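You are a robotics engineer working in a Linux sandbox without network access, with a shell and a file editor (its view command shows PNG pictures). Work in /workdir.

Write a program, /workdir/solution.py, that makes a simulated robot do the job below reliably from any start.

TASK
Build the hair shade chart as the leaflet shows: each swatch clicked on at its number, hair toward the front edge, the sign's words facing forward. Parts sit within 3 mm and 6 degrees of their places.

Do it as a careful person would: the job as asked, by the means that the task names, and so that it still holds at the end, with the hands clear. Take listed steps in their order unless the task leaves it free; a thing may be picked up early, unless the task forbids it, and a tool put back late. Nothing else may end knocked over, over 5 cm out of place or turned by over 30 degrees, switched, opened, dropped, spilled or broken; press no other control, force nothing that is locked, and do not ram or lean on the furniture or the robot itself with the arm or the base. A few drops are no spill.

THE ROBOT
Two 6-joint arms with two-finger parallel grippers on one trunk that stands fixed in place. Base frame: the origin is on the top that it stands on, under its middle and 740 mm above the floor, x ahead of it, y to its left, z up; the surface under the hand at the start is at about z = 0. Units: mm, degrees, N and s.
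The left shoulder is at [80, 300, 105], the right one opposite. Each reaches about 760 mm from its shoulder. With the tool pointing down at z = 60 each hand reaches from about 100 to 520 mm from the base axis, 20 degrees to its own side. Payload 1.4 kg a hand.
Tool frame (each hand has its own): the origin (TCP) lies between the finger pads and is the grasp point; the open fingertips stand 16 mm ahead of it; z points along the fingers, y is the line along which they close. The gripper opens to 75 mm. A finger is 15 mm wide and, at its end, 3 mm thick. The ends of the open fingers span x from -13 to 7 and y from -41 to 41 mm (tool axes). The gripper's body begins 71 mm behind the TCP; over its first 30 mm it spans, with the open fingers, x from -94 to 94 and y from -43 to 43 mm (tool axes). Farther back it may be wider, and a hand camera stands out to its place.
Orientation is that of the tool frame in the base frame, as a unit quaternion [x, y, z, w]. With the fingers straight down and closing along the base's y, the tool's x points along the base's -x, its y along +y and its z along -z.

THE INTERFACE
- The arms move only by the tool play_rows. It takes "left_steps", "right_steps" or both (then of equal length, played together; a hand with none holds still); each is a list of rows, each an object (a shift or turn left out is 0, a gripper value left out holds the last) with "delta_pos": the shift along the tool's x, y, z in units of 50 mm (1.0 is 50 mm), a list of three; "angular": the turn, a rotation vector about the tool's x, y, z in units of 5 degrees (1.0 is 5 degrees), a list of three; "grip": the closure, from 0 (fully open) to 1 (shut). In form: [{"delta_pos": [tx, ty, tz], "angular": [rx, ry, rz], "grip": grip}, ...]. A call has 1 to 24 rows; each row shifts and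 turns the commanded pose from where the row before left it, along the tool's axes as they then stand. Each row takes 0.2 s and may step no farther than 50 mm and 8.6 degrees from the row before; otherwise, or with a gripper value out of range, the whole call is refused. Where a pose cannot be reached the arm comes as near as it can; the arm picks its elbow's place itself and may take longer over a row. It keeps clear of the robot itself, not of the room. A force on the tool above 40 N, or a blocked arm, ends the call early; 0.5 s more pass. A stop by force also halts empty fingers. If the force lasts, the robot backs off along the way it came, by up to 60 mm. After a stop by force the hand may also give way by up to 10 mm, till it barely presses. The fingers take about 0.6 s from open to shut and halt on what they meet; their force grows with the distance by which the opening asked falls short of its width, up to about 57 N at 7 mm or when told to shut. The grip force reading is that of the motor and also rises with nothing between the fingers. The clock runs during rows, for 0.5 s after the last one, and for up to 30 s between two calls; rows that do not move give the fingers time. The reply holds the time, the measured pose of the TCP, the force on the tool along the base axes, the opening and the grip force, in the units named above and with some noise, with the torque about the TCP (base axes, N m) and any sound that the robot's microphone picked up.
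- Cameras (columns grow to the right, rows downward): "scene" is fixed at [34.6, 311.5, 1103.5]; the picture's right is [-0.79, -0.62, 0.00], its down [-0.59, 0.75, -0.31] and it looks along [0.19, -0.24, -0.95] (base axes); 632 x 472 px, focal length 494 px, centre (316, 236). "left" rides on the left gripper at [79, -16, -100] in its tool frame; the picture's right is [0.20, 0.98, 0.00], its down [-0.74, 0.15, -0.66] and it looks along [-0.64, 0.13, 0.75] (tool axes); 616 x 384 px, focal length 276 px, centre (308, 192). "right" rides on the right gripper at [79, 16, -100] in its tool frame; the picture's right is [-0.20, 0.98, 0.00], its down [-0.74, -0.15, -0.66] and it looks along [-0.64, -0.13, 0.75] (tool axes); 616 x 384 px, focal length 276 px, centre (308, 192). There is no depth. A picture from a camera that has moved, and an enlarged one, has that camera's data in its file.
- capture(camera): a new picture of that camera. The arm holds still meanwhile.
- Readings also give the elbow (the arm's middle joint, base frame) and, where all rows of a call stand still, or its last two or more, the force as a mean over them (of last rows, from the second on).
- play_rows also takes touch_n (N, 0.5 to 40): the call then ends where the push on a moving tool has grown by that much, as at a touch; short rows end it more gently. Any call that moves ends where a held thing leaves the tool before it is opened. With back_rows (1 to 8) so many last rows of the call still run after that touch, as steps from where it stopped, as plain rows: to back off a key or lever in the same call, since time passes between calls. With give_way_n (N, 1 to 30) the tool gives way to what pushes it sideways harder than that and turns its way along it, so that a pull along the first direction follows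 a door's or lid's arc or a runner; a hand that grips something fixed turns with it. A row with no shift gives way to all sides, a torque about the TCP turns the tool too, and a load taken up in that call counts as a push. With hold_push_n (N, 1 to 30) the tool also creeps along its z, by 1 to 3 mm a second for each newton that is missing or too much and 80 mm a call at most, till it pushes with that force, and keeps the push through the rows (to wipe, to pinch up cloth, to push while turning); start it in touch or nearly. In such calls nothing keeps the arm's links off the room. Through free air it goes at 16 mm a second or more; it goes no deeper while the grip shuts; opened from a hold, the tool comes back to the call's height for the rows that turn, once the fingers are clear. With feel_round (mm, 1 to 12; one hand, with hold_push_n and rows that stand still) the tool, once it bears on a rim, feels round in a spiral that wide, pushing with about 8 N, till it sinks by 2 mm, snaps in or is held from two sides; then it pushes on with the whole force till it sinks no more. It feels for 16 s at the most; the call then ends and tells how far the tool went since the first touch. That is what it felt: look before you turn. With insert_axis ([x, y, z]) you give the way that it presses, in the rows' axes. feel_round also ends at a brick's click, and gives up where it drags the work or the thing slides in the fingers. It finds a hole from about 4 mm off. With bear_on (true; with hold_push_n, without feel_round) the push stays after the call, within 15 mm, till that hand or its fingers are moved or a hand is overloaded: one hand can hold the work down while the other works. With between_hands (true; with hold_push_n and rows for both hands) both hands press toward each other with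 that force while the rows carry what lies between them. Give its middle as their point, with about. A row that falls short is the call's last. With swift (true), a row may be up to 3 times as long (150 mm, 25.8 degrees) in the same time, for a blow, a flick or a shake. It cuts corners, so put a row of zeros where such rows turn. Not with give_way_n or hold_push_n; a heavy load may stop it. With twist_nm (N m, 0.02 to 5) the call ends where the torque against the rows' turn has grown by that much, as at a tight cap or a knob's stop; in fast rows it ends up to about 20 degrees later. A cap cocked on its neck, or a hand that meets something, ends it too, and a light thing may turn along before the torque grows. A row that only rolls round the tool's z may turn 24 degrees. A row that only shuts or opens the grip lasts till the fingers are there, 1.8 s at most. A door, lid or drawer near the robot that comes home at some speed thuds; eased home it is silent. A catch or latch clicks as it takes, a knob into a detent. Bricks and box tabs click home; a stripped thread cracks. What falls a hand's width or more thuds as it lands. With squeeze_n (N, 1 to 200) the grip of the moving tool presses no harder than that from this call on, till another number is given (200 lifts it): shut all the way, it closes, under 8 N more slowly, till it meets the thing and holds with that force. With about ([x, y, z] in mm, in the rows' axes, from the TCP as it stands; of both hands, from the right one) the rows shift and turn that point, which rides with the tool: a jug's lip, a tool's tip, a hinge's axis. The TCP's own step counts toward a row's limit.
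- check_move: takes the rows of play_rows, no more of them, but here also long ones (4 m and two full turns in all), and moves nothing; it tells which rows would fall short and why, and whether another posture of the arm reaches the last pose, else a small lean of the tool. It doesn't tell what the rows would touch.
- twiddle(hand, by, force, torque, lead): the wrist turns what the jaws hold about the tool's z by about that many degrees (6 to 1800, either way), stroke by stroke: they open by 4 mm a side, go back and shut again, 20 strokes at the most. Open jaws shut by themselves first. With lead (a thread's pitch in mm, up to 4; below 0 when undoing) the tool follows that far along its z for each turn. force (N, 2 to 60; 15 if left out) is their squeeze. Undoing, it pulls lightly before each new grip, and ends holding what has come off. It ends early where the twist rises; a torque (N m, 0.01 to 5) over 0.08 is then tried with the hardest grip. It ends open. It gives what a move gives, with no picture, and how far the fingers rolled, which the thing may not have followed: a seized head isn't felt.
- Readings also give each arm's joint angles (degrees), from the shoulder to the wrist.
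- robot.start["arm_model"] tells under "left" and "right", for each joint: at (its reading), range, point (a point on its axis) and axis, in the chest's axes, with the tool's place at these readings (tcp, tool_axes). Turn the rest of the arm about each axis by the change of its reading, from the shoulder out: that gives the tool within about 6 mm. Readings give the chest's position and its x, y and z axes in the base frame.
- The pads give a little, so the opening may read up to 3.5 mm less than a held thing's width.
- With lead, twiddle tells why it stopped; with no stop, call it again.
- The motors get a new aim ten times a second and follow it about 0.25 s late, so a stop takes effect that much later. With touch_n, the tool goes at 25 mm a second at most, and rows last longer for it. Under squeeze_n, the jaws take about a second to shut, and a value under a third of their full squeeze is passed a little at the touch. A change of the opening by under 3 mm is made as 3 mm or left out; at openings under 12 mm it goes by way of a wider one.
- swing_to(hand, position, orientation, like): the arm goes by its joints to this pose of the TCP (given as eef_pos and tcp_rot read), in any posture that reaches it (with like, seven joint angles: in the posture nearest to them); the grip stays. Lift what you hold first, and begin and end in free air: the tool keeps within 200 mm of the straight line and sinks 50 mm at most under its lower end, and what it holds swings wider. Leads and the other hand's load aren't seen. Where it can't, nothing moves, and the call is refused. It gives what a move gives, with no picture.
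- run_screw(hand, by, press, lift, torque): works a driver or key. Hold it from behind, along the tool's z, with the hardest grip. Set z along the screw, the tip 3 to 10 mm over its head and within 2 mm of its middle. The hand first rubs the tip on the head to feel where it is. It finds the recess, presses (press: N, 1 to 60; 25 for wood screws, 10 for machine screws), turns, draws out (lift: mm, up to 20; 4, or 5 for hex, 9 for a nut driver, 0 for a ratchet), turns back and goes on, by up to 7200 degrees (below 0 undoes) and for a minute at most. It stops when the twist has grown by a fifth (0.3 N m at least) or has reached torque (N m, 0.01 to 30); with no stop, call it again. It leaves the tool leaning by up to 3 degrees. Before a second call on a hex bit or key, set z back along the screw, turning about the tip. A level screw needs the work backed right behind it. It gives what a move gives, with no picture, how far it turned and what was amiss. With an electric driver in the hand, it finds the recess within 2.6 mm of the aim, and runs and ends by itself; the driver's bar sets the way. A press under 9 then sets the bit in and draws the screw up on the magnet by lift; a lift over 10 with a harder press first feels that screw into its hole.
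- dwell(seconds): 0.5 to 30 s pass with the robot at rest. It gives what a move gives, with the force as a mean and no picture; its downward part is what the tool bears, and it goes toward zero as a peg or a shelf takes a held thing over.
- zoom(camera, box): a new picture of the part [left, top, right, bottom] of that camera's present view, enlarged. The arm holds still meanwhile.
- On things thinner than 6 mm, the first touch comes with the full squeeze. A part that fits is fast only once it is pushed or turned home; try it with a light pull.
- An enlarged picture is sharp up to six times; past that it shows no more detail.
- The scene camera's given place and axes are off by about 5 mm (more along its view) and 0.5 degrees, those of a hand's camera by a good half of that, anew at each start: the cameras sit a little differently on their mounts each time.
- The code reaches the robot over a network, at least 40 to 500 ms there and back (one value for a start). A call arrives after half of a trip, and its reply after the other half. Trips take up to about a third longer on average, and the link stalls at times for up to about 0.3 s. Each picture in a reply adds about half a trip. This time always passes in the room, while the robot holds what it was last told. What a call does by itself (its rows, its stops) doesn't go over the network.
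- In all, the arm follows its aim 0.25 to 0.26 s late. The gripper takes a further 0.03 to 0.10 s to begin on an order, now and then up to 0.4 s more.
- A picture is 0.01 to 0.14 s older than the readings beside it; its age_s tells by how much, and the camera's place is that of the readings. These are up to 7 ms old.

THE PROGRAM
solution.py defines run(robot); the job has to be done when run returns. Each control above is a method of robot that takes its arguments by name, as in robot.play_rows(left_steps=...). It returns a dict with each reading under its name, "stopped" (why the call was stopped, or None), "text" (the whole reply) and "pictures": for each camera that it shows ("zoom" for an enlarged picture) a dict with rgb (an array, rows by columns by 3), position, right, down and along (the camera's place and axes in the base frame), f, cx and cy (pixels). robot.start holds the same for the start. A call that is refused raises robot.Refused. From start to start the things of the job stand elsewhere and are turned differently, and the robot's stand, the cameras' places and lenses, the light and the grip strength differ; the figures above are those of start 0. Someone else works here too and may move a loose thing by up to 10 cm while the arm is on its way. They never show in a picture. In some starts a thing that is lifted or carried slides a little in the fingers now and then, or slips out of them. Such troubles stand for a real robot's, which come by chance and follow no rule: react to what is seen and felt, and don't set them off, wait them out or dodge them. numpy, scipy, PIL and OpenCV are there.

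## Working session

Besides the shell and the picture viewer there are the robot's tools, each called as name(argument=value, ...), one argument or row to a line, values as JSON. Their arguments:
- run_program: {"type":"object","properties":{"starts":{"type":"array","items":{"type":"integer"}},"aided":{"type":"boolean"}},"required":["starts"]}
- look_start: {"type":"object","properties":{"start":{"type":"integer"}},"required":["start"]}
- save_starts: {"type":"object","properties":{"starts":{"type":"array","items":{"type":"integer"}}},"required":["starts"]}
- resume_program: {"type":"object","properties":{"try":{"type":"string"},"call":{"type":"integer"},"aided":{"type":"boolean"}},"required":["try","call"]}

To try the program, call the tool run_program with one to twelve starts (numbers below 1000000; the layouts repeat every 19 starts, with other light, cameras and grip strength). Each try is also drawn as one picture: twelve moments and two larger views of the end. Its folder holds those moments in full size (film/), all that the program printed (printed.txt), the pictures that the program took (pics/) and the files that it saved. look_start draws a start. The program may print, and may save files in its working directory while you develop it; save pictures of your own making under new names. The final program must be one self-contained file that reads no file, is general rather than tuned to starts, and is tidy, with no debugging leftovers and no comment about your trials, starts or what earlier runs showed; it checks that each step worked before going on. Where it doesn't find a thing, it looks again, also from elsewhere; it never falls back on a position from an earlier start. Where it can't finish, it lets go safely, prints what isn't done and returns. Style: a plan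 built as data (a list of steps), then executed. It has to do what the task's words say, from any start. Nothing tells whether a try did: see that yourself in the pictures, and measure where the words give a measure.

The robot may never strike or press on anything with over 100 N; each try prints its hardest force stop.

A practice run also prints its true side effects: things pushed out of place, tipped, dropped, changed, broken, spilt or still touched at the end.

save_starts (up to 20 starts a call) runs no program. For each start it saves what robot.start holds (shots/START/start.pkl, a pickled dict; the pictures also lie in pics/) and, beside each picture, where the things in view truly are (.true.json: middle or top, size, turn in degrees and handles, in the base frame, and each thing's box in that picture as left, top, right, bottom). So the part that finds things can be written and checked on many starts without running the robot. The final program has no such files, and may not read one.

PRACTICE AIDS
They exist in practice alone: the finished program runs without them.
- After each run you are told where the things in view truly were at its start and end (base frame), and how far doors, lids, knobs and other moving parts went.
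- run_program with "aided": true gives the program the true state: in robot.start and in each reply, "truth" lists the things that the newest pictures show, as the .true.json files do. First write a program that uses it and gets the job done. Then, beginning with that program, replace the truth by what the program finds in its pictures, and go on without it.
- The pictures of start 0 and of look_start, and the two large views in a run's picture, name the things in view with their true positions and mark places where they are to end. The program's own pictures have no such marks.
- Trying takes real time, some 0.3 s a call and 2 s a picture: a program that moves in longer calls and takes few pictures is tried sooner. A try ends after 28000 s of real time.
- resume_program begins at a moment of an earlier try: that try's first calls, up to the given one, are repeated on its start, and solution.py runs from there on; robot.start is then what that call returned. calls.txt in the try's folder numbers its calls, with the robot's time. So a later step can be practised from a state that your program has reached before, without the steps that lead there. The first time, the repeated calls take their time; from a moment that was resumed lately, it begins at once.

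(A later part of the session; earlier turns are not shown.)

```bash
cd /workdir; cat src/d_parts.py src/b_shapes.py
```

```text
# ---------------------------------------------------------------- the things of the job


def ink(text):
    """Unpacks the darkness (0 to 3) of a print, row by row."""
    return np.frombuffer(zlib.decompress(base64.b64decode(text)), np.uint8).astype(float)


NUMBER_INK = ink(
    "eNrNWO2S4yAMQ+b93/kC/pIN+XE7t712ZrdJXMBYlmwyxo8+APja7yAyJZ7L+sCu55T40SQDcsQz4JnJLaMaxtWwroohHRlvI/A2Ajqf+/hsam9t"
    "ecX7mNvLbeAN6vUOxTbhJXDjsx9CioCyHZ5ArZDM3BPBsbEF4+EIgqNg//ZNjt7fdgdGmQ1rGloDPtX2b7pb+8eia2x45tSNVXfZS91gBSGA+jgi"
    "LygRODu9EppJWRlR0J1LMuoJQ9m5ZzsRLHmwL5AZMAtT2u3FgFytGjKr9JmQi56Oz3V6tW4idfY+wikgviDfw6i/hdZzOBGFg4kURsW2BE5DtAZQ"
    "6tvfya9tmM3gI+QwrGVtZmWw4bP9MSc1yZLn4HB/edw7oxCMoupjeYXgCsD6n4ZxUKuP0AFuoDVsPYyQPoNZFIKcOw2kolHmiGo0FUZKnxu8FK2p"
    "e40q0if4GqguhEYjPVOo6vycmexc7rhklNInxAJOhqCHqCFrUfKGqpeHHb1HcdlGUlCsm0AYBgGFusHkX+faf2RdLZZ5syVjynmjGhM6HzJUy5JV"
    "BLkVsqgOC5A55exeUEoGG6aQeFEFaoUsa5b4CG9Q0l3zyh+Gi55Jlxp1TelPat9FB0ujJ1uYIojc4oaSyZHtg/pmEAZlRAHnQolCHLNciK5skfFi"
    "MOmjIsXShzJtlb4K1KebCYaGLlCEGnzu4SAio1yLiQRdACom4A6baGCPIr7ElfWspEM5oBGeRQxuz03j0DrDEIpQCU5Yko/ZKIVsj1vR+H3pE0ka"
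    "gQ9LsUWkdMGZMzX4xRBfVsFLx9GQtkAldUY3iFwMNpXXGYzea6OvoVkSvaiUbkmx0hNHrGZrY5QUbYrzOzgBtEh9/5BuobU+mk7KGeG21uVLGUXl"
    "R7hKJFR8LGotYXv9cfZ2lWntwFSGtDXOQ5z5PAW9f1R1pREi49DgqkDZo57B/gdQnfLaZI1OjZnU+0xUUhTwzG0Gc5Px47JU8TPmZP9SWkN600Cd"
    "yLBXDaeBT7e0OPBisBxUpdbjVklea86p3wHyBIGfU+oP+4sNdg==").reshape(12, -1)
SIGN_INK = ink(
    "eNq1UwGOwzAIw+b/f74Yk1u6rGt3uqFKSRNsDIGIUwMRl8bV6RUC4PAZdoI5Dc4Dgi8CM3EgHuGvibmKxE6s6zpcuHiDeOAY76Toeifm55XYpCCQ"
    "iof+C/2vYrB4Yu6CBQpXEJkMPIseJVbu9bH0Z8KMVSZ6ndfhDAVi1RZGYFet4FWz9h2K/TozmB6XpuqMCjQWvXz5pNx2YnRz0I4lONpdx1rD9F3Q"
    "kbw9K7K/Ay9gASLObHWuhBKkEVRSmY9+qINynluh1yID/bxOhTYrFrGHZzmtgcou7dHwJNlxvAKPURG+m6L6ASsm4GznDQ79etWpedf1I8OdMfmL"
    "8YvEX6nEPqE3EBsD8A8yfjvqB21vA0w=")

# The leaflet's chart, back row first: the strip's place, its rail's colour and, from the left, each shade's
# number, dot colour and hair colour. Colours are shares of white.
CHART = {
    "natural": (64, (.60, .47, .43), [
        ("1.0", (.24, .23, .24), (.10, .09, .09)), ("4.0", (.39, .30, .27), (.19, .13, .10)),
        ("7.0", (.88, .73, .51), (.61, .46, .30)), ("10.0", (1.0, .98, .92), (.82, .77, .66))]),
    "warm": (-20, (1.0, .66, .43), [
        ("5.6", (.76, .29, .28), (.37, .08, .07)), ("6.4", (.98, .52, .32), (.70, .30, .16)),
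        ("8.3", (1.0, .85, .41), (.70, .49, .19)), ("9.5", (1.0, .78, .85), (.80, .48, .56))]),
    "fashion": (-104, (.58, .43, .80), [
        ("V2", (.48, .31, .79), (.21, .10, .38)), ("B1", (.30, .40, .91), (.16, .24, .58)),
        ("T3", (.31, .78, .80), (.11, .44, .45)), ("S1", (.82, .84, .88), (.42, .43, .46))]),
}
COLUMNS = (78, 26, -26, -78)
INK, PAPER, GOLD = "ink", "paper", "gold"
WHITE, GREEN, WOOD = (.95, .95, .95), (.34, .45, .37), (.80, .70, .52)
SLATE, SOOT, PURPLE = (.40, .40, .41), (.30, .27, .27), (.22, .14, .38)
UP, BELOW, FRONT, BACK = (0, 0, 1), (0, 0, -1), (-1, 0, 0), (1, 0, 0)
BASE_TOP, PLATE, PEG_X, SOCKET_X, SOCKET_Y, SLOT_FOOT = 16, 4.2, 13, 127.8, 100, 16
EDGE_TO_EDGE, UNSEEN = 62, -0.3
PINS = [(row[0] - 4, y) for row in CHART.values() for y in (-109, 109)]


def facing(points, normal):
    return np.c_[points, np.tile(normal, (len(points), 1))]


def coat(box, inset=2.5, step=9):
    """Points with their normals on all faces of a box."""
    box, faces = np.reshape(box, (3, 2)), []
    spans = [np.linspace(lo + inset, hi - inset, max(2, round((hi - lo) / step))) for lo, hi in box]
    for a, side in itertools.product(range(3), range(2)):
        faces.append(facing(grid(*spans[:a], [box[a, side]], *spans[a + 1:]), (2 * side - 1) * np.eye(3)[a]))
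    return np.vstack(faces)


class Entry:
    """How a part goes into its seat: it is aimed at a start on the base, coming from some way in front of it,
    and is then led along some legs, each a list of poses and a height.

    The probes are points of the part. They are aimed within some millimetres in x and y, and must end each leg
    less than its height above their seat. If not, all is tried again, shifted by the next nudge.
    """

    RING = np.array([(0, 0), (0, 0), (1, 0), (-1, 0), (0, 1), (0, -1), (2, 0), (-2, 0)])

    def __init__(self, start, legs, probes, within, nudge, in_front=0, speed=0.1):
        self.start, self.legs, self.probes, self.within = start, legs, probes, within
        self.nudges, self.in_front, self.speed = nudge * self.RING, in_front, speed


class Thing:
    """Something on the table, with its pose T once it has been found.

    paint: (colour, points with normals). stances: the ways it can lie, of which the first `usual` are likely.
    proof, proof_seated: the score of a sighting that leaves no doubt, anywhere and in its seat. disproof: one that shows it absent.
    evidence: how far its last sighting went beyond the proof. glimpse: its pose and score at the scene camera's last check.
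    mirages: where, and from where, it seemed to be but was not. blunders: the moves with it that went wrong.
    rests: the ways it may be set down. pinches: (point, closing axis, width, cost). seat: its place on the base.
    skews: the angles by which the fingers may lean off its faces, which come square as they shut.
    berth: how far it is drawn away from the leaflet when it is lifted.
    """

    stances = rests = [np.eye(3)]
    pinches, skews, seat, middle, clicks, small = (), [0], None, np.zeros(3), False, False
    swivel, usual, proof, proof_seated, disproof = 180, 1, 1.1, 0.95, 1
    grip_step, rest_fee, berth = 7.5, 1, 0

    def __init__(self, name):
        self.name, self.blunders, self.mirages, self.effort = name, [], [], 0
        self.clicked = self.stuck = False
        self.glimpse = np.eye(4), np.inf
        self.lose()

    def lose(self):
        self.T, self.evidence, self.clues, self.seated = None, UNSEEN, [], False

    def dismiss(self):
        """Gives up its pose as a false one."""
        note("  DISMISS", self.name, self.T[:3, 3])  #D
        self.mirages += [(app(T, self.middle), view.T[:3, 3]) for view, T in self.clues[:1]]
        self.lose()

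    def core(self):
        """Points spread through its main parts."""
        return app(self.T, np.vstack([grid(*np.linspace(*box.T, 7)[1::2].T) for box in self.shape.boxes[:2]]))

    def share_within(self, other):
        """How much of it lies within another thing."""
        return (other.shape.distance(app(inv(other.T), self.core())) < 0).mean()

    def marks(self, view, T):
        """How well the fine detail agrees with a pose: above 0 for, below 0 against."""
        return 0.0

    def refuge(self, width):
        """Where it is put back, if need be, now that it has been taken at some width."""
        return self.T

    def twins(self):
        """The motions that leave its outer form as it is."""
        return [np.eye(4)]

    def seen_at(self, sighting):
        """Takes a new pose, turned the way that the fine detail in the last few views speaks for."""
        T, self.evidence = sighting.T, sighting.evidence
        clues = [(sighting.view, T)] + self.clues[:3]
        twin = max(self.twins(), key=lambda twin: sum(0.6 ** age * self.marks(v, P @ twin) for age, (v, P) in enumerate(clues)))
        self.T, self.clues = T @ twin, [(v, P @ twin) for v, P in clues]


class Base(Thing):
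    swivel, proof = 40, 0.9
    shape = Shape([block(0, 0, 296, 260, 0, 14), block(0, 0, 292, 256, 14, BASE_TOP)]
                  + [wall for s in (-1, 1) for wall in frame_of(SOCKET_X, s * SOCKET_Y, 26.6, 26.6, 3.9, BASE_TOP, 28)],
                  [(x, y, z, r) for x, y in PINS for z, r in ((29, 2.6), (27.3, 4), (BASE_TOP, 4))],
                  [block(x, y, 6, 6, BASE_TOP, 28.8) for x, y in PINS], bevel=0.2)
    paint = [(SLATE, facing(grid(np.linspace(-141, 141, 8), np.linspace(-123, 123, 8), [BASE_TOP]), UP))]


class Tray(Thing):
    swivel, proof = 40, 0.95
    shape = Shape([block(0, 0, 320, 270, 0, 6)], lines=[(grid([-154, 154], [-129, 129], [6])[[0, 1, 3, 2, 0]], UP)])
    paint = [(colour, facing(np.r_[grid([-x, x], np.linspace(-y, y, 7), [6]), grid(np.linspace(-x, x, 9), [-y, y], [6])], UP))
             for colour, x, y in ((GREEN, 148, 123), (WOOD, 157, 132))]


class Leaflet(Thing):
    """Its frame lies in the leaning sheet, at the middle of the lower edge."""

    swivel, stances, proof = 10, [Ry(-60)], 0.85
    shape = Shape([(0, 302.4, -210.5, 210.5, -1, 0)], soft=[(0, 300, -205, 205, -3, -1)], bevel=0.1,
                  lines=[(grid([x], [-201, 201], [0]), UP) for x in (7.7, 95.3, 183, 270.6)]
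                  + [(grid([x, 270], [y], [0]), UP) for x, y in ((8, 201.5), (8, 100.7), (95, 0), (95, -100.7), (8, -201.5))])
    paint = [(SOOT, facing(np.r_[grid([25, 45, 65], [10, 40, -110, -140], [0]), grid([205, 225], [140, 160], [0])], UP)),
             (SLATE, facing(grid([125, 205], [50, -50, -151], [0]), UP)),
             (WHITE, facing(np.r_[grid([15, 45, 70], [-192, -70, -35, 80, 105]), grid([286], [-30, -80, -130, -190])] @ np.eye(2, 3), UP))]


class Strip(Thing):
    shape = Shape([block(0, 0, 80, 240, 0, PLATE), (24.2, 40, -120, 120, PLATE, 20)]
                  + [block(PEG_X, y, 10, 10, PLATE, 11.2) for y in COLUMNS],
                  [(-4, y, PLATE, 4.5) for y in (-109, 109)] + [(-19, y, PLATE + 0.1, 9) for y in COLUMNS], bevel=0.75)
    pinches = [((32.1, y, 12.5), 0, 15.8, abs(y) / 150) for y in (0, -52, 52)] + [((PEG_X, y, 12.5), 1, 10, 5) for y in (-26, 26)]
    middle, skews = np.array([14, 0, 6]), [0, -7, 7, -14, 14]

    def __init__(self, row):
        super().__init__(row + " strip")
        x, rail, shades = CHART[row]
        self.seat = shift(x, 0, BASE_TOP)
        self.entry = Entry(shift(z=16.5) @ self.seat, [([shift(z=-5) @ self.seat], 5)], grid([-4], [-109, 109], [0]), 1, 1.6)
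        self.paint = ([(rail, facing(grid([29, 36], [-113, -52, 0, 52, 113], [20]), UP)),
                       (WHITE, facing(grid([-34, -10], [-97, -52, 0, 52, 97], [PLATE]), UP))]
                      + [(dot, facing(grid([-23, -15], [y - 4, y + 4], [PLATE]), UP)) for y, (_, dot, _) in zip(COLUMNS, shades)])


class Swatch(Thing):
    clicks, small, proof, proof_seated = True, True, 1.5, 1.35
    stances = [np.eye(3), Rx(90), Rx(-90), Rx(180), Ry(90)]
    rests = [np.eye(3), Ry(90)]
    shape = Shape([block(0, 0, 19, 22, 0, 17)], soft=[(-40, -16, -11, 11, 0, 11), (-16, -9, -8, 8, 0, 11), (-48, -40, -7, 7, 0, 5)],
                  lines=[(grid([-5.2, 5.2], [-5.2, 5.2], [0])[[0, 1, 3, 2, 0]], BELOW)],
                  tube=[(-50, 4.9, 2.6, 3), (-46, 7, 3.7, 3.3), (-40, 9.4, 4.5, 3.9), (-34, 11.1, 5, 4.8), (-28, 11.6, 5.4, 5.5),
                        (-20, 10.8, 5.6, 5.9), (-15, 9.3, 5.1, 6.3), (-10, 6.9, 4.4, 6.8)], step=1.5, bevel=0.7)
    pinches = [((-1, 0, 9.5), 1, 22, 0), ((-4, 0, 9.5), 1, 22, 0.02), ((0, 0, 8.5), 2, 17, 0), ((-28, 0, 6.5), 1, 22, 3)]
    middle = np.array([-12, 0, 8])

    def __init__(self, row, column):
        x, _, shades = CHART[row]
        number, _, hair = shades[column]
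        super().__init__("swatch " + number)
        self.seat = shift(x + PEG_X, COLUMNS[column], BASE_TOP + PLATE)
        self.entry = Entry(shift(z=10.5) @ self.seat, [([shift(z=-7) @ self.seat], 2.5)], np.zeros((1, 3)), 0.8, 1.4, in_front=4)
        self.number = NUMBER_INK[4 * list(CHART).index(row) + column]
        self.paint = [(hair, coat((-44, -15, -7, 7, 2, 9))), (INK, facing(grid([0], [-3, 0, 3], [17]), UP)),
                      (WHITE, coat(self.shape.boxes[0], 2))]

    def marks(self, view, T):
        label, underside = grid(np.linspace(6, -6, 17), np.linspace(9, -9, 25), [17]), grid(*[np.linspace(-7.5, 7.5, 5)] * 2, [0])
        return view.reads(T, label, UP, self.number) + 0.6 * view.reads(T, underside, BELOW, 1.0 * (np.abs(underside).max(1) < 5))


class Post(Thing):
    """Its slot opens toward its own -y. It goes in leaning: one corner dips into the socket and is drawn to its walls."""

    stances, usual, proof, proof_seated, small = [np.eye(3), Ry(90), Ry(20)], 2, 1.5, 0.9, True
    rests = [np.eye(3)] + [Ry(90) @ Rz(turn) for turn in (0, 90, 180, 270)]
    shape = Shape([block(0, 0, 18, 18, 0, 70)], step=1.5, bevel=0.7)
    paint = [(GOLD, coat(shape.boxes[0]))]
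    pinches = [((0, 0, z), axis, 18, (54 - z) / 150) for z in (54, 40, 16) for axis in (0, 1)]
    middle = np.array([0, 0, 35])

    def __init__(self, name, side):
        super().__init__(name)
        socket, facing_in = shift(SOCKET_X, side * SOCKET_Y, BASE_TOP), pose(Rz(90 - 90 * side))
        self.seat = socket @ facing_in
        way = [socket @ shift(-out, side * out, z) @ turned_about((-9, 9 * side, 0), Ry(-lean) @ Rx(-side * lean)) @ facing_in
               for out, z, lean in ((-3, 15, 6), (-3, 8, 6), (5, 6, 6), (5, 3, 5), (3, 1, 1), (0, -5, 0))]
        self.entry = Entry(way[0], [(way[1:], 4)], np.zeros((1, 3)), 1.3, 1.6)

    def twins(self):
        return [turned_about(self.middle, Rx(flip) @ Rz(turn)) for flip in (0, 180) for turn in (0, 90, 180, 270)]

    def marks(self, view, T):
        side = view.contrast(T, grid([0], [-9], np.linspace(22, 64, 8)), (0, -1, 0), (5.8, 0, 0))
        foot = view.contrast(T, grid([0], [-9], [4, 7, 10]), (0, -1, 0), (5.8, 0, 0))
        end = view.contrast(T, grid([-1, 1], [-7, -5], [70]), UP, (5.8, 0, 0))
        return 0.5 * side + 0.5 * end - 0.5 * max(foot, 0)


class Sign(Thing):
    """It goes in one end at a time, the right one first, rubbing to and fro on the post till the slot takes it.

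    Lying flat, it can only be taken by its edges, and must be passed on to the other hand.
    """

    proof, disproof, grip_step, rest_fee, berth, beside_holder = 1.4, 0.8, 3.75, 5, 80, None
    seat = shift(SOCKET_X, 0, BASE_TOP + SLOT_FOOT)
    shape = Shape([block(0, 0, 4, 192, 0, 62)], lines=[([(-2, -95, 12), (-2, 95, 12)], FRONT)], bevel=0.3)
    paint = [(PURPLE, facing(grid([-2], [-90, -50, -25, 0, 25, 50, 90], [6]), FRONT)),
             (INK, facing(grid([-2], np.linspace(-75, 75, 11), [33]), FRONT)),
             (WHITE, facing(grid([-2], np.linspace(-90, 90, 7), [18, 57]), FRONT)),
             (PAPER, facing(grid([2], np.linspace(-90, 90, 7), [6, 31, 56]), BACK))]
    pinches = ([((0, y, 52), 0, 4, abs(abs(y) - 45) / 60) for y in range(-60, 61, 15)]
               + [((x, y, 31), 2, EDGE_TO_EDGE, abs(y) / 200) for x in (-5.5, 5.5) for y in range(-50, 51, 25)])
    middle = np.array([0, 0, 31])

    def __init__(self, name):
        super().__init__(name)
        corners = grid([0], [-96, 96], [0])

        def at(y, z, roll, x=0, yaw=0):
            return self.seat @ shift(x, y, z) @ turned_about(corners[0], Rz(yaw) @ Rx(roll))

        def zigzag(first, last, count, x=0, yaw=0):
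            return [at(*place, (-1) ** k * x, (-1) ** k * yaw) for k, place in enumerate(np.linspace(first, last, count))]

        engage = [*zigzag((10, 42, 8), (-1, 42, 8), 9, x=3), at(-4, 42, 6), *zigzag((-4, 42, 4), (-4, 40, 0), 4, yaw=1.7),
                  *zigzag((-3, 39, 0), (2, 36, 0), 4, yaw=1.1), at(0, 34, 0)]
        lower = [*zigzag((0, 24, 0), (0, 6, 0), 3, yaw=0.6), at(0, -4, 0)]
        self.entry = Entry(at(13, 42, 8), [(engage, 47), (lower, 7)], corners, (1.2, 2), np.array([1.5, 2.5]), in_front=20, speed=0.05)

    @property
    def stances(self):
        return [np.eye(3)] + [Ry(lean) for lean in (90, -90, 60, 35, -65, -115, 115) if self.blunders]

    def refuge(self, width):
        if self.beside_holder is None:
            self.beside_holder = self.T @ shift(-34)
        return self.T if width == EDGE_TO_EDGE else self.beside_holder

    def twins(self):
        return [np.eye(4), turned_about(self.middle, Rx(180))]

    def marks(self, view, T):
        """Where only its blank back shows, it has more likely tipped over than spun round."""
        words = grid([-2], np.linspace(52, 18, 18), np.linspace(88, -88, 89))[:, [0, 2, 1]]
        back = grid([2], np.linspace(-92, 92, 40), np.linspace(4, 58, 12))
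        unspun = T[1, 1] * view.faces(T, back, BACK)
        return 2.6 * view.reads(T, words, FRONT, SIGN_INK) + 1.1 * view.is_blank(T, back, BACK) + 0.1 * unspun

# ---------------------------------------------------------------- shapes of the parts
# A part's frame has x toward the chart's back, y to its left and z up from its underside.


class Shape:
    """Boxes (x0, x1, y0, y1, z0, z1) and level circles (x, y, z, r), with points on their edges.

    Lines are (points, the way they face). Soft boxes hide and obstruct like the others but have no edges to look for.
    A tube runs along x through oval sections (x, half width, half height, z). It is less exact than the rest:
    an edge's direction is longer than 1 by the millimetres that the edge may be off.
    """

    def __init__(self, boxes, circles=(), soft=(), lines=(), tube=(), step=3.0, bevel=0.6):
        self.boxes = np.array(list(boxes) + list(soft), float).reshape(-1, 3, 2)
        self.lo, self.hi = self.boxes[:, :, 0].min(0), self.boxes[:, :, 1].max(0)
        self.corners = grid(*np.c_[self.lo, self.hi])
        eye, rows = np.eye(3), []
        for box in self.boxes[:len(boxes)]:
            for a, i, j in itertools.product(range(3), range(2), range(2)):
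                b, c = (a + 1) % 3, (a + 2) % 3
                lo, hi = box[a, 0] + 1.2, box[a, 1] - 1.2
                count = max(1, round(min((hi - lo) / step, 9 * np.sqrt(abs(hi - lo)) / step)))
                for s in lo + (hi - lo) * (np.arange(count) + 0.5) / count:
                    point = s * eye[a] + box[b, i] * eye[b] + box[c, j] * eye[c]
                    n1, n2 = (2 * i - 1) * eye[b], (2 * j - 1) * eye[c]
                    full = [self.holds(point + 0.2 * d, len(boxes)) for d in (n1 - n2, n2 - n1, n1 + n2)]
                    if not any(full):
                        rows.append(np.r_[point - bevel * (n1 + n2), eye[a], n1, n2, bevel])
                    elif full[2] and full[0] != full[1]:
                        rows.append(np.r_[point, eye[a], -n1 if full[0] else n1, -n2 if full[1] else n2, 0])
        for x, y, z, r in circles:
            for a in np.linspace(0, 2 * np.pi, max(12, round(6 * r / step)), endpoint=False):
                c, s = np.cos(a), np.sin(a)
                rows.append(np.r_[x + r * c, y + r * s, z, -s, c, 0, eye[2], eye[2], 0])
        for points, facing in lines:
            points = np.array(points, float)
            way = np.r_[0, np.cumsum(norm(np.diff(points, axis=0)))]
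            for s in np.arange(step / 2, way[-1], step):
                a, b = (np.array([np.interp(s + d, way, axis) for axis in points.T]) for d in (-0.3, 0.3))
                rows.append(np.r_[(a + b) / 2, unit(b - a), facing, facing, 0])
        self.skin = np.zeros((0, 1, 9))
        if tube:
            stations, *sizes = np.transpose(tube)
            x, a = np.meshgrid(np.arange(stations[0], stations[-1], 1.6 * step), np.radians(np.arange(0, 360, 6)), indexing="ij")
            wide, high, z = (np.interp(x, stations, size) for size in sizes)
            P = np.stack([x, wide * np.cos(a), z + high * np.sin(a)], -1)
            along, across = np.gradient(P, axis=(0, 1))
            self.skin = np.concatenate([P, 2.4 * unit(along), np.cross(along, across)], -1)
            rows += [np.r_[stations[0] - 1, y, z[0, 0] + high[0, 0] / 2, 2.4 * eye[1], eye[2], -eye[0], 0] for y in np.arange(-4, 4.1, 1)]
        self.edges = np.array(rows).reshape(-1, 13)

    def holds(self, point, count):
        boxes = self.boxes[:count]
        return bool(((point > boxes[:, :, 0]) & (point < boxes[:, :, 1])).all(1).any())

    def outline(self, eye):
        """The edges that face an eye, in the shape's frame: points, directions, and points just clear of them."""
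        P, D, N1, N2, r = np.split(self.edges, [3, 6, 9, 12], axis=1)
        ray = unit(eye - P)
        f1, f2 = (ray * N1).sum(1), (ray * N2).sum(1)
        mid, side = unit(N1 + N2), unit(np.cross(ray, D))
        side *= np.sign((side * mid).sum(1))[:, None]
        crease = np.minimum(f1, f2) > 0
        P = P + r * np.where(crease[:, None], mid, side)
        seen = np.where(crease, np.minimum(f1, f2) > 0.08, np.maximum(f1, f2) > 0)
        slant = ((eye - self.skin[..., :3]) * self.skin[..., 6:]).sum(-1)
        rim = self.skin[slant * np.roll(slant, 1, 1) < 0]
        rim[:, 6:] = rim[:, :3] + 18 * unit(eye - rim[:, :3])
        return np.hsplit(np.vstack([np.c_[P, D, P + 0.9 * mid][seen], rim]), 3)

    def hides(self, eye, P, grow=0.0):
        """Which points lie behind or within the shape, seen from an eye."""
        d = eye - P
        d = 1 / np.where(np.abs(d) < 1e-9, 1e-9, d)[:, None]
        a = (self.boxes[:, :, 0] - grow - P[:, None]) * d
        b = (self.boxes[:, :, 1] + grow - P[:, None]) * d
        near, far = np.minimum(a, b).max(2), np.maximum(a, b).min(2)
        return ((near < far) & (far > 0) & (near < 1)).any(1)

    def distance(self, P):
        """Signed distance of points to the shape."""
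        d = np.maximum(self.boxes[:, :, 0] - P[:, None], P[:, None] - self.boxes[:, :, 1])
        return (norm(np.maximum(d, 0)) + np.minimum(d.max(2), 0)).min(1)


def block(x, y, dx, dy, z0, z1):
    return (x - dx / 2, x + dx / 2, y - dy / 2, y + dy / 2, z0, z1)


def frame_of(x, y, dx, dy, wall, z0, z1):
    """The four walls of a rectangular rim."""
    return ([block(x + s * (dx - wall) / 2, y, wall, dy, z0, z1) for s in (-1, 1)]
            + [block(x, y + s * (dy - wall) / 2, dx - 2 * wall, wall, z0, z1) for s in (-1, 1)])
```

```bash
cd /workdir; cat src/f_arm.py
```

```text
# ---------------------------------------------------------------- the arms

PINCH = np.array([-1, 0, 11])
# A finger's sections from its tip on (z, x from, x to, thickness): as the hand's camera sees it, and the room that it needs.
FINGER = np.array([(16, -3, 5, 3), (13, -9, 7.4, 3), (6, -14, 7.4, 3.4), (-4.5, -21, 7, 4), (-11, -26, 7.5, 6.3), (-18, -30, 8, 8.5),
                   (-25, -35, 8.5, 11), (-32, -40, 9, 13), (-42, -47, 10, 16), (-53, -54, 13, 21), (-65, -62, 16, 26)])
WEDGE = np.vstack([FINGER[:2], np.linspace(FINGER[2], (-65, -88, 16, 26), 10)])
BODY = np.vstack([grid(np.linspace(-94, 94, 10), np.linspace(-45, 45, 6), [-71]), grid([-94, -50, 0], [-58, 58], [-71, -100]),
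                  grid([60, 85, 108], [-40, -20, 0, 20, 40], [-78, -120]), grid([-85, -5], [-40, 0, 40], [-170, -260])])
# Balls (x, y, z, radius) round the right hand's camera, body and fingers that the upper arm's axis must keep out of.
BULGES = np.array([(80, 19, -124, 73), (-20, 45, -63, 82), (-20, -45, -63, 84), (-10, 0, 4, 86)])
REST = np.array([-35, 0, 95, 65, 90, 0.0])
HIDEOUTS = [np.r_[turn, bends] for turn in (-135, -112, -90, -68) for bends in ((35, 45, 80, 90, 0.0), REST[1:])]
STIFFNESS = np.radians([80, 80, 80, 10, 10, 10]) * 1000
SLACK, LAG = np.array([0.3, 0.35, 0.35, 0.5, 0.5, 0.5]), np.array([0.12, 0.33, 0.33, 0.28, 0.25, 0.2])


def finger_points(width, sections=WEDGE):
    return np.vstack([grid(np.linspace(x0, x1, 3 + int((x1 - x0) / 20)), [s * width / 2, s * (width / 2 + thick)], [z])
                      for s in (-1, 1) for z, x0, x1, thick in sections])


def finger_shape(width):
    outline = ([(10.3, 17.1, -45), (7, 4, -4.5), (7.4, 3, 12)], [(5.1, 0, 16), (-2.9, 0, 16)], [(-8.9, 0, 13), (-40, 0, -32)])
    return Shape([], soft=[(0, 1, 0, 1, -301, -300)], step=1.5,
                 lines=[([(x, s * (width / 2 + y), z) for x, y, z in line], (1, 0, 0)) for s in (-1, 1) for line in outline])


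class Chain:
    """Kinematics of an arm with six joints: turn, three bends, a sideways bend and roll."""

    def __init__(self, model, chest):
        q, self.limits, P = (np.delete(np.array(model[key], float), 2, 0) for key in ("at", "range", "point"))
        P += chest
        self.side, self.foot = np.sign(model["axis"][0][2]), np.r_[P[0, :2], 0]
        r, _, z = ((P - self.foot) @ Rz(self.side * q[0])).T
        plane = z + 1j * r
        self.shoulder, self.upper, self.fore = plane[1], abs(plane[2] - plane[1]), abs(plane[3] - plane[2])
        self.kink = np.degrees(np.angle(plane[3] - plane[2])) - q[1] - q[2]
        self.wrist = ((plane[4] - plane[3]) / np.exp(1j * np.radians(q[1:4].sum()))).real
        self.tip = np.zeros(3)
        self.tip = app(inv(self.fk(q)), np.add(model["tcp"], chest))

    def joints(self, q):
        """Shoulder, elbow and the two wrist points."""
        slope = np.radians(np.cumsum(q[..., 1:4], -1) + (0, self.kink, 0))
        links = np.exp(1j * slope) * (self.upper, self.fore, self.wrist)
        plane = self.shoulder + np.cumsum(np.concatenate([0 * links[..., :1], links], -1), -1)
        turn = np.radians(self.side * q[..., :1])
        return self.foot + np.stack([plane.imag * np.cos(turn), plane.imag * np.sin(turn), plane.real], -1)

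    def fk(self, q):
        T = np.tile(np.eye(4), q.shape[:-1] + (1, 1))
        T[..., :3, :3] = Rz(self.side * q[..., 0]) @ Ry(q[..., 1:4].sum(-1)) @ Rx(self.side * (q[..., 4] - 90)) @ Rz(self.side * q[..., 5])
        T[..., :3, 3] = self.joints(q)[..., 3, :] + T[..., :3, :3] @ self.tip
        return T

    def ik(self, T):
        """Joint angles for poses. Out of reach, the elbow comes out straight."""
        R = T[..., :3, :3]
        x, y, z = np.moveaxis(T[..., :3, 3] - R @ self.tip - self.foot, -1, 0)
        turn = np.arctan2(y, x)
        c, s = np.cos(turn)[..., None], np.sin(turn)[..., None]
        out, across = c * R[..., 0, :] + s * R[..., 1, :], c * R[..., 1, :] - s * R[..., 0, :]
        pitch = np.arctan2(out[..., 2], R[..., 2, 2]) % (2 * np.pi)
        span = z + 1j * np.hypot(x, y) - self.wrist * np.exp(1j * pitch) - self.shoulder
        bend = np.arccos(np.clip((abs(span) ** 2 - self.upper ** 2 - self.fore ** 2) / (2 * self.upper * self.fore), -1, 1))
        lift, elbow = np.angle(span / (self.upper + self.fore * np.exp(1j * bend))), bend - np.radians(self.kink)
        return np.degrees(np.stack([self.side * turn, lift, elbow, pitch - lift - elbow,
                                    np.pi / 2 - self.side * np.arcsin(np.clip(across[..., 2], -1, 1)),
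                                    self.side * np.arctan2(across[..., 0], across[..., 1])], -1))

    def room(self, q):
        """Degrees left to the nearest joint limit. A nearly straight elbow counts as one, and so does the hand near the upper arm."""
        shoulder, elbow = np.split(self.joints(q)[..., :2, :], 2, -2)
        balls, along = app(self.fk(q), BULGES[:, :3] * (1, self.side, 1)) - shoulder, unit(elbow - shoulder)
        apart = norm(balls - np.maximum((balls * along).sum(-1, keepdims=True), 0) * along) - BULGES[:, 3]
        return np.concatenate([q - self.limits[:, 0], self.limits[:, 1] - q, (q[..., 2:3] + self.kink - 10) / 3, apart / 2.5], -1).min(-1)

    def jacobian(self, q):
        """The tool's twist, in its own axes, for a degree of each joint."""
        return np.array([to_twist(T) for T in inv(self.fk(q)) @ self.fk(q + 0.01 * np.eye(6))]).T / 0.01


class Correction:
    """Where the tool truly is for given joint readings, learnt from pictures by a Kalman filter.

    The state holds the stand's offset, each joint's offset and sag, and a smooth remainder at the tool.
    """

    WAVES = 40

    def __init__(self, chain):
        rng = np.random.default_rng(0)
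        self.chain, self.phases = chain, rng.uniform(0, 2 * np.pi, self.WAVES)
        self.waves = rng.normal(size=(self.WAVES, 6)) / (25, 30, 50, 40, 40, 70)
        sigma = np.r_[10, 10, 2, 0.3, 0.3, 0.6, np.tile([1.8, 0.4, 0.4, 0.4, 0.4], 6), 1, 1, 1, 0.3, 0.3, 0.3,
                      np.tile([1.5, 1.5, 1, 0.3, 0.3, 0.3], self.WAVES) * np.sqrt(2 / self.WAVES)]
        self.x, self.P = np.zeros(len(sigma)), np.diag(sigma ** 2)

    def terms(self, q):
        loads = np.r_[1, np.sin(np.radians(np.r_[np.cumsum(q[1:4]), q[4] - 90]))]
        return loads, np.r_[1, np.cos(self.waves @ q + self.phases)]

    def errors(self, q):
        loads, waves = self.terms(q)
        return from_twist(self.x[:6]), self.x[6:36].reshape(6, 5) @ loads, from_twist(waves @ self.x[36:].reshape(-1, 6))

    def tool(self, q):
        stand, offsets, rest = self.errors(q)
        return stand @ self.chain.fk(q + offsets) @ rest

    def readings(self, T, near):
        """The joint readings that go with true poses, taking the errors as they are near some readings."""
        stand, offsets, rest = self.errors(near)
        return self.chain.ik(inv(stand) @ T @ inv(rest)) - offsets

    def slopes(self, q):
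        T, (loads, waves) = self.tool(q), self.terms(q)
        stand = np.array([to_twist(inv(T) @ from_twist(d) @ T) for d in 0.01 * np.eye(6)]).T / 0.01
        return np.c_[stand, np.kron(self.chain.jacobian(q + self.errors(q)[1]), loads), np.kron(waves, np.eye(6))]

    def doubt(self, q):
        H = self.slopes(q)
        return H @ self.P @ H.T

    def learn(self, q, T, cov):
        before, noise = self.x, 4 * cov + np.diag([0.4, 0.4, 0.4, 0.12, 0.12, 0.12]) ** 2
        for _ in range(2):
            H = self.slopes(q)
            gain = self.P @ H.T @ inv(H @ self.P @ H.T + noise)
            self.x = before + gain @ (to_twist(inv(self.tool(q)) @ T) + H @ (self.x - before))
        self.P = self.P - gain @ H @ self.P


class Setback(Exception):
    """A move did not do what it should."""


class Link:
    """The robot, with its latest readings and how often it was stopped. Clicks are put down to the part being worked on."""

    def __init__(self, robot):
        self.robot, self.state, self.stops, self.work = robot, robot.start, 0, None

    def call(self, name, **arguments):
        try:
            reply = getattr(self.robot, name)(**arguments)
        except self.robot.Refused as refusal:
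            raise Setback(f"{name} was refused: {refusal}") from refusal
        called(name, arguments, reply)  #D
        if "left_eef_pos" in reply:
            self.state = reply
        snapped, popped = (str(reply.get("heard")).rfind(sound) for sound in ("snap", "pop"))
        if self.work and snapped != popped:
            self.work.clicked = snapped > popped
        if reply.get("stopped") or "out of reach" in reply["text"]:
            self.stops += 1
            raise Setback(reply.get("stopped") or "the arm fell short")
        return reply

    def view(self, camera, zoom=1):
        """A camera's view, put together from enlarged pictures wherever it shows the table."""
        whole = self.call("capture", camera=camera)["pictures"][camera]
        view = View(whole)
        if zoom == 1:
            return view
        tile, uv = view.size / zoom, np.clip(view.project(grid(*np.linspace(*TABLE, 20).T, [0, 80])), 1, view.size - 1)
        cells = np.unique((uv - uv.min(0)) // (tile - 3), axis=0)
        boxes = [np.r_[start, start + tile].tolist() for start in np.minimum(uv.min(0) + cells * (tile - 3), view.size - tile)]
        return View(stitch(whole, [self.call("zoom", camera=camera, box=box)["pictures"]["zoom"] for box in boxes], zoom))


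class Arm:
    """One arm. Joint angles are always as read; poses of the tool are always true ones."""

    def __init__(self, link, hand):
        self.link, self.hand = link, hand
        self.chain = Chain(link.state["arm_model"][hand], link.state["chest position"])
        self.correction, self.fix = Correction(self.chain), np.eye(4)
        self.aim, self.droop, self.anchored = self.q, np.zeros(6), None
        self.held = self.hold = self.first_hold = self.taken_at = None
        view = View(link.state["pictures"][hand])
        view.T = inv(self.read_pose) @ view.T
        fingers = fit([view], [(finger_shape(self.width), np.eye(4))], shift(*view.T[:3, 3]), (2.5, 2.5, 2.5, 0.15, 0.15, 0.15))
        self.mount = inv(fingers.move) @ view.T if fingers.score > 0.5 else view.T

    def reading(self, name):
        return np.array(self.link.state[f"{self.hand}_{name}"], float)

    @property
    def read_pose(self):
        return pose(Rotation.from_quat(self.reading("tcp_rot")).as_matrix(), self.reading("eef_pos"))

    @property
    def q(self):
        return self.chain.ik(self.read_pose)

    @property
    def width(self):
        return float(self.reading("gripper_width"))

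    @property
    def tool(self):
        return self.correction.tool(self.q) @ self.fix

    def heed_stops(self):
        """Narrows the range of each joint whose reading is far off, since it meets its stop that much earlier."""
        offsets = 1.5 * self.correction.errors(REST)[1]
        self.chain.limits -= np.c_[np.minimum(0, offsets + 3), np.maximum(0, offsets - 3)]

    def angles(self, T):
        q = self.q
        for _ in range(3):
            q = self.correction.readings(T @ inv(self.fix), q)
        return q

    def misses(self, points, T):
        """How far some points of the held part are from where they would be at a pose."""
        return app(self.tool @ self.hold, points) - app(T, points)

    def push(self, force, at):
        """How far the joints' aims must lead for a force at a point."""
        T = self.tool
        wrench = np.r_[force @ T[:3, :3], np.degrees(1) ** -1 * np.cross(at - T[:3, 3], force) @ T[:3, :3]]
        return np.degrees(self.chain.jacobian(self.q).T @ wrench) / STIFFNESS

    def anchor(self):
        """Rows are steps from the commanded pose, which a stop shifts and which slowly drifts. This sets it to a known one again.

        A cramped arm refuses that; then the pose as read has to do till the next time.
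        """
        adrift = gap(self.chain.fk(self.aim), self.read_pose)[0] > 15 or np.abs(self.droop).max() > 1.3
        if adrift or self.anchored != self.link.stops:
            self.aim, self.droop, self.anchored = self.q, np.zeros(6), None
            with contextlib.suppress(Setback):
                self.link.call("swing_to", hand=self.hand, position=list(self.reading("eef_pos")),
                               orientation=list(self.reading("tcp_rot")), like=list(self.reading("joint angles")))
                self.anchored = self.link.stops

    def play(self, path, width=None):
        """Plays one row for each set of joint angles."""
        limits = self.chain.limits + (0.5, -0.5)
        limits[2, 0] = 5 - self.chain.kink
        aims = [self.aim]
        for q in np.clip(np.array(path) + self.droop, *limits.T):
            distance, angle = gap(self.chain.fk(aims[-1]), self.chain.fk(q))
            aims += list(np.linspace(aims[-1], q, int(max(distance / 48, angle / 8.3)) + 2)[1:])
        poses = self.chain.fk(np.array(aims))
        rows = [{"delta_pos": list(x[:3] / 50), "angular": list(x[3:] / 5)} for x in map(to_twist, inv(poses[:-1]) @ poses[1:])]
        if width is not None:
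            rows[0]["grip"] = float(np.clip(1 - width / 75, 0, 1))
        for first in range(0, len(rows), 24):
            self.link.call("play_rows", **{self.hand + "_steps": rows[first:first + 24]})
        self.aim = aims[-1]

    def paced(self, corners, speed):
        """Rows through some sets of joint angles, at a share of the top speed, with a soft start and end."""
        corners = [self.aim - self.droop] + list(corners)
        fine = np.vstack([np.linspace(a, b, 20) for a, b in zip(corners, corners[1:])])
        poses = self.chain.fk(fine)
        steps = inv(poses[:-1]) @ poses[1:]
        turns = np.degrees(Rotation.from_matrix(steps[:, :3, :3]).magnitude())
        effort = np.r_[0, np.cumsum(np.maximum(norm(steps[:, :3, 3]) / 47, turns / 8.1) + 1e-6)] / speed
        count = np.arange(int(effort[-1] + 2.7))
        marks = np.cumsum(np.minimum(1, 0.37 * (1 + np.minimum(count, count[::-1]))))
        return np.array([np.interp(marks / marks[-1] * effort[-1], effort, joint) for joint in fine.T]).T

    def shaken(self, q):
        """Rows that sway round some joint angles less and less, which leaves no joint stuck by friction."""
        return q + np.outer([1, -0.8, 0.62, -0.48, 0.36, -0.26, 0.17, -0.09, 0], 1.7 * SLACK * (1, 1, -1, 1, 1, 1))

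    def straight(self, poses, speed):
        """Rows along straight lines through some poses, each joint's aim leading by what its friction takes."""
        poses = [self.correction.tool(self.aim - self.droop) @ self.fix, *poses]
        path = self.paced([self.angles(between(A, B, s)) for A, B in zip(poses, poses[1:]) for s in (1 / 3, 2 / 3, 1)], speed)
        trends = itertools.accumulate(np.diff([self.q, *path], axis=0), lambda trend, step: np.clip(trend + step / 0.4, -1, 1),
                                      initial=np.zeros(6))
        return path + LAG * np.array(list(trends))[1:]

    def glide(self, T, speed=0.25, width=None):
        self.play(self.straight([T], speed), width)

    def settle(self, *poses, width=None):
        """Brings the tool to a pose nearby, by way of others, as closely as its friction allows."""
        q = self.angles(poses[-1])
        if self.chain.room(q) < 0:
            raise Setback("it is out of reach")
        path = self.straight(poses, 0.22)[:-1] if gap(self.tool, poses[-1])[0] > 5 else []
        self.play([*path, *self.shaken(q)], width)
        note("   settle", to_twist(inv(poses[-1]) @ self.tool), q - self.q, self.droop)  #D
        distance, miss = gap(self.tool, poses[-1])[0], q - self.q
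        if distance > 9:
            self.anchored = None
            raise Setback("the hand is held up")
        if distance < 4.5 or self.tool[2, 3] < poses[-1][2, 3] - distance / 2:
            self.droop = self.droop + 0.8 * miss - 0.45 * np.clip(miss, -0.25, 0.25)
        self.anchor()

    def grip(self, width):
        self.play([self.aim - self.droop] * 2, width)

    def mask(self, view, q):
        """Masks the arm, at some joint angles, in another camera's view."""
        joints = np.vstack([self.chain.foot, self.chain.joints(q)])
        for a, b in zip(joints, joints[1:]):
            view.cover(np.vstack([end + grid(*[[-38, 38]] * 3) @ Rz(self.chain.side * q[0]).T for end in (a, b)]))
        for piece in BODY, *np.split(finger_points(self.width), 2):
            view.cover(app(self.correction.tool(q), piece))

    def view(self, zoom=1):
        """A picture of the hand's camera with the gripper masked."""
        view, T = self.link.view(self.hand, zoom), self.tool
        view.T = T @ self.mount
        for finger in np.split(finger_points(self.width, FINGER), 2):
            view.cover(app(T, finger[finger[:, 2] > -5]), 3 * zoom)
            view.cover(app(T, finger[finger[:, 2] < -4]), 4 * zoom)
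        view.cover(app(T, grid([-94, 5], [-60, 60], [-66, -80])), 5 * zoom)
        return view
```

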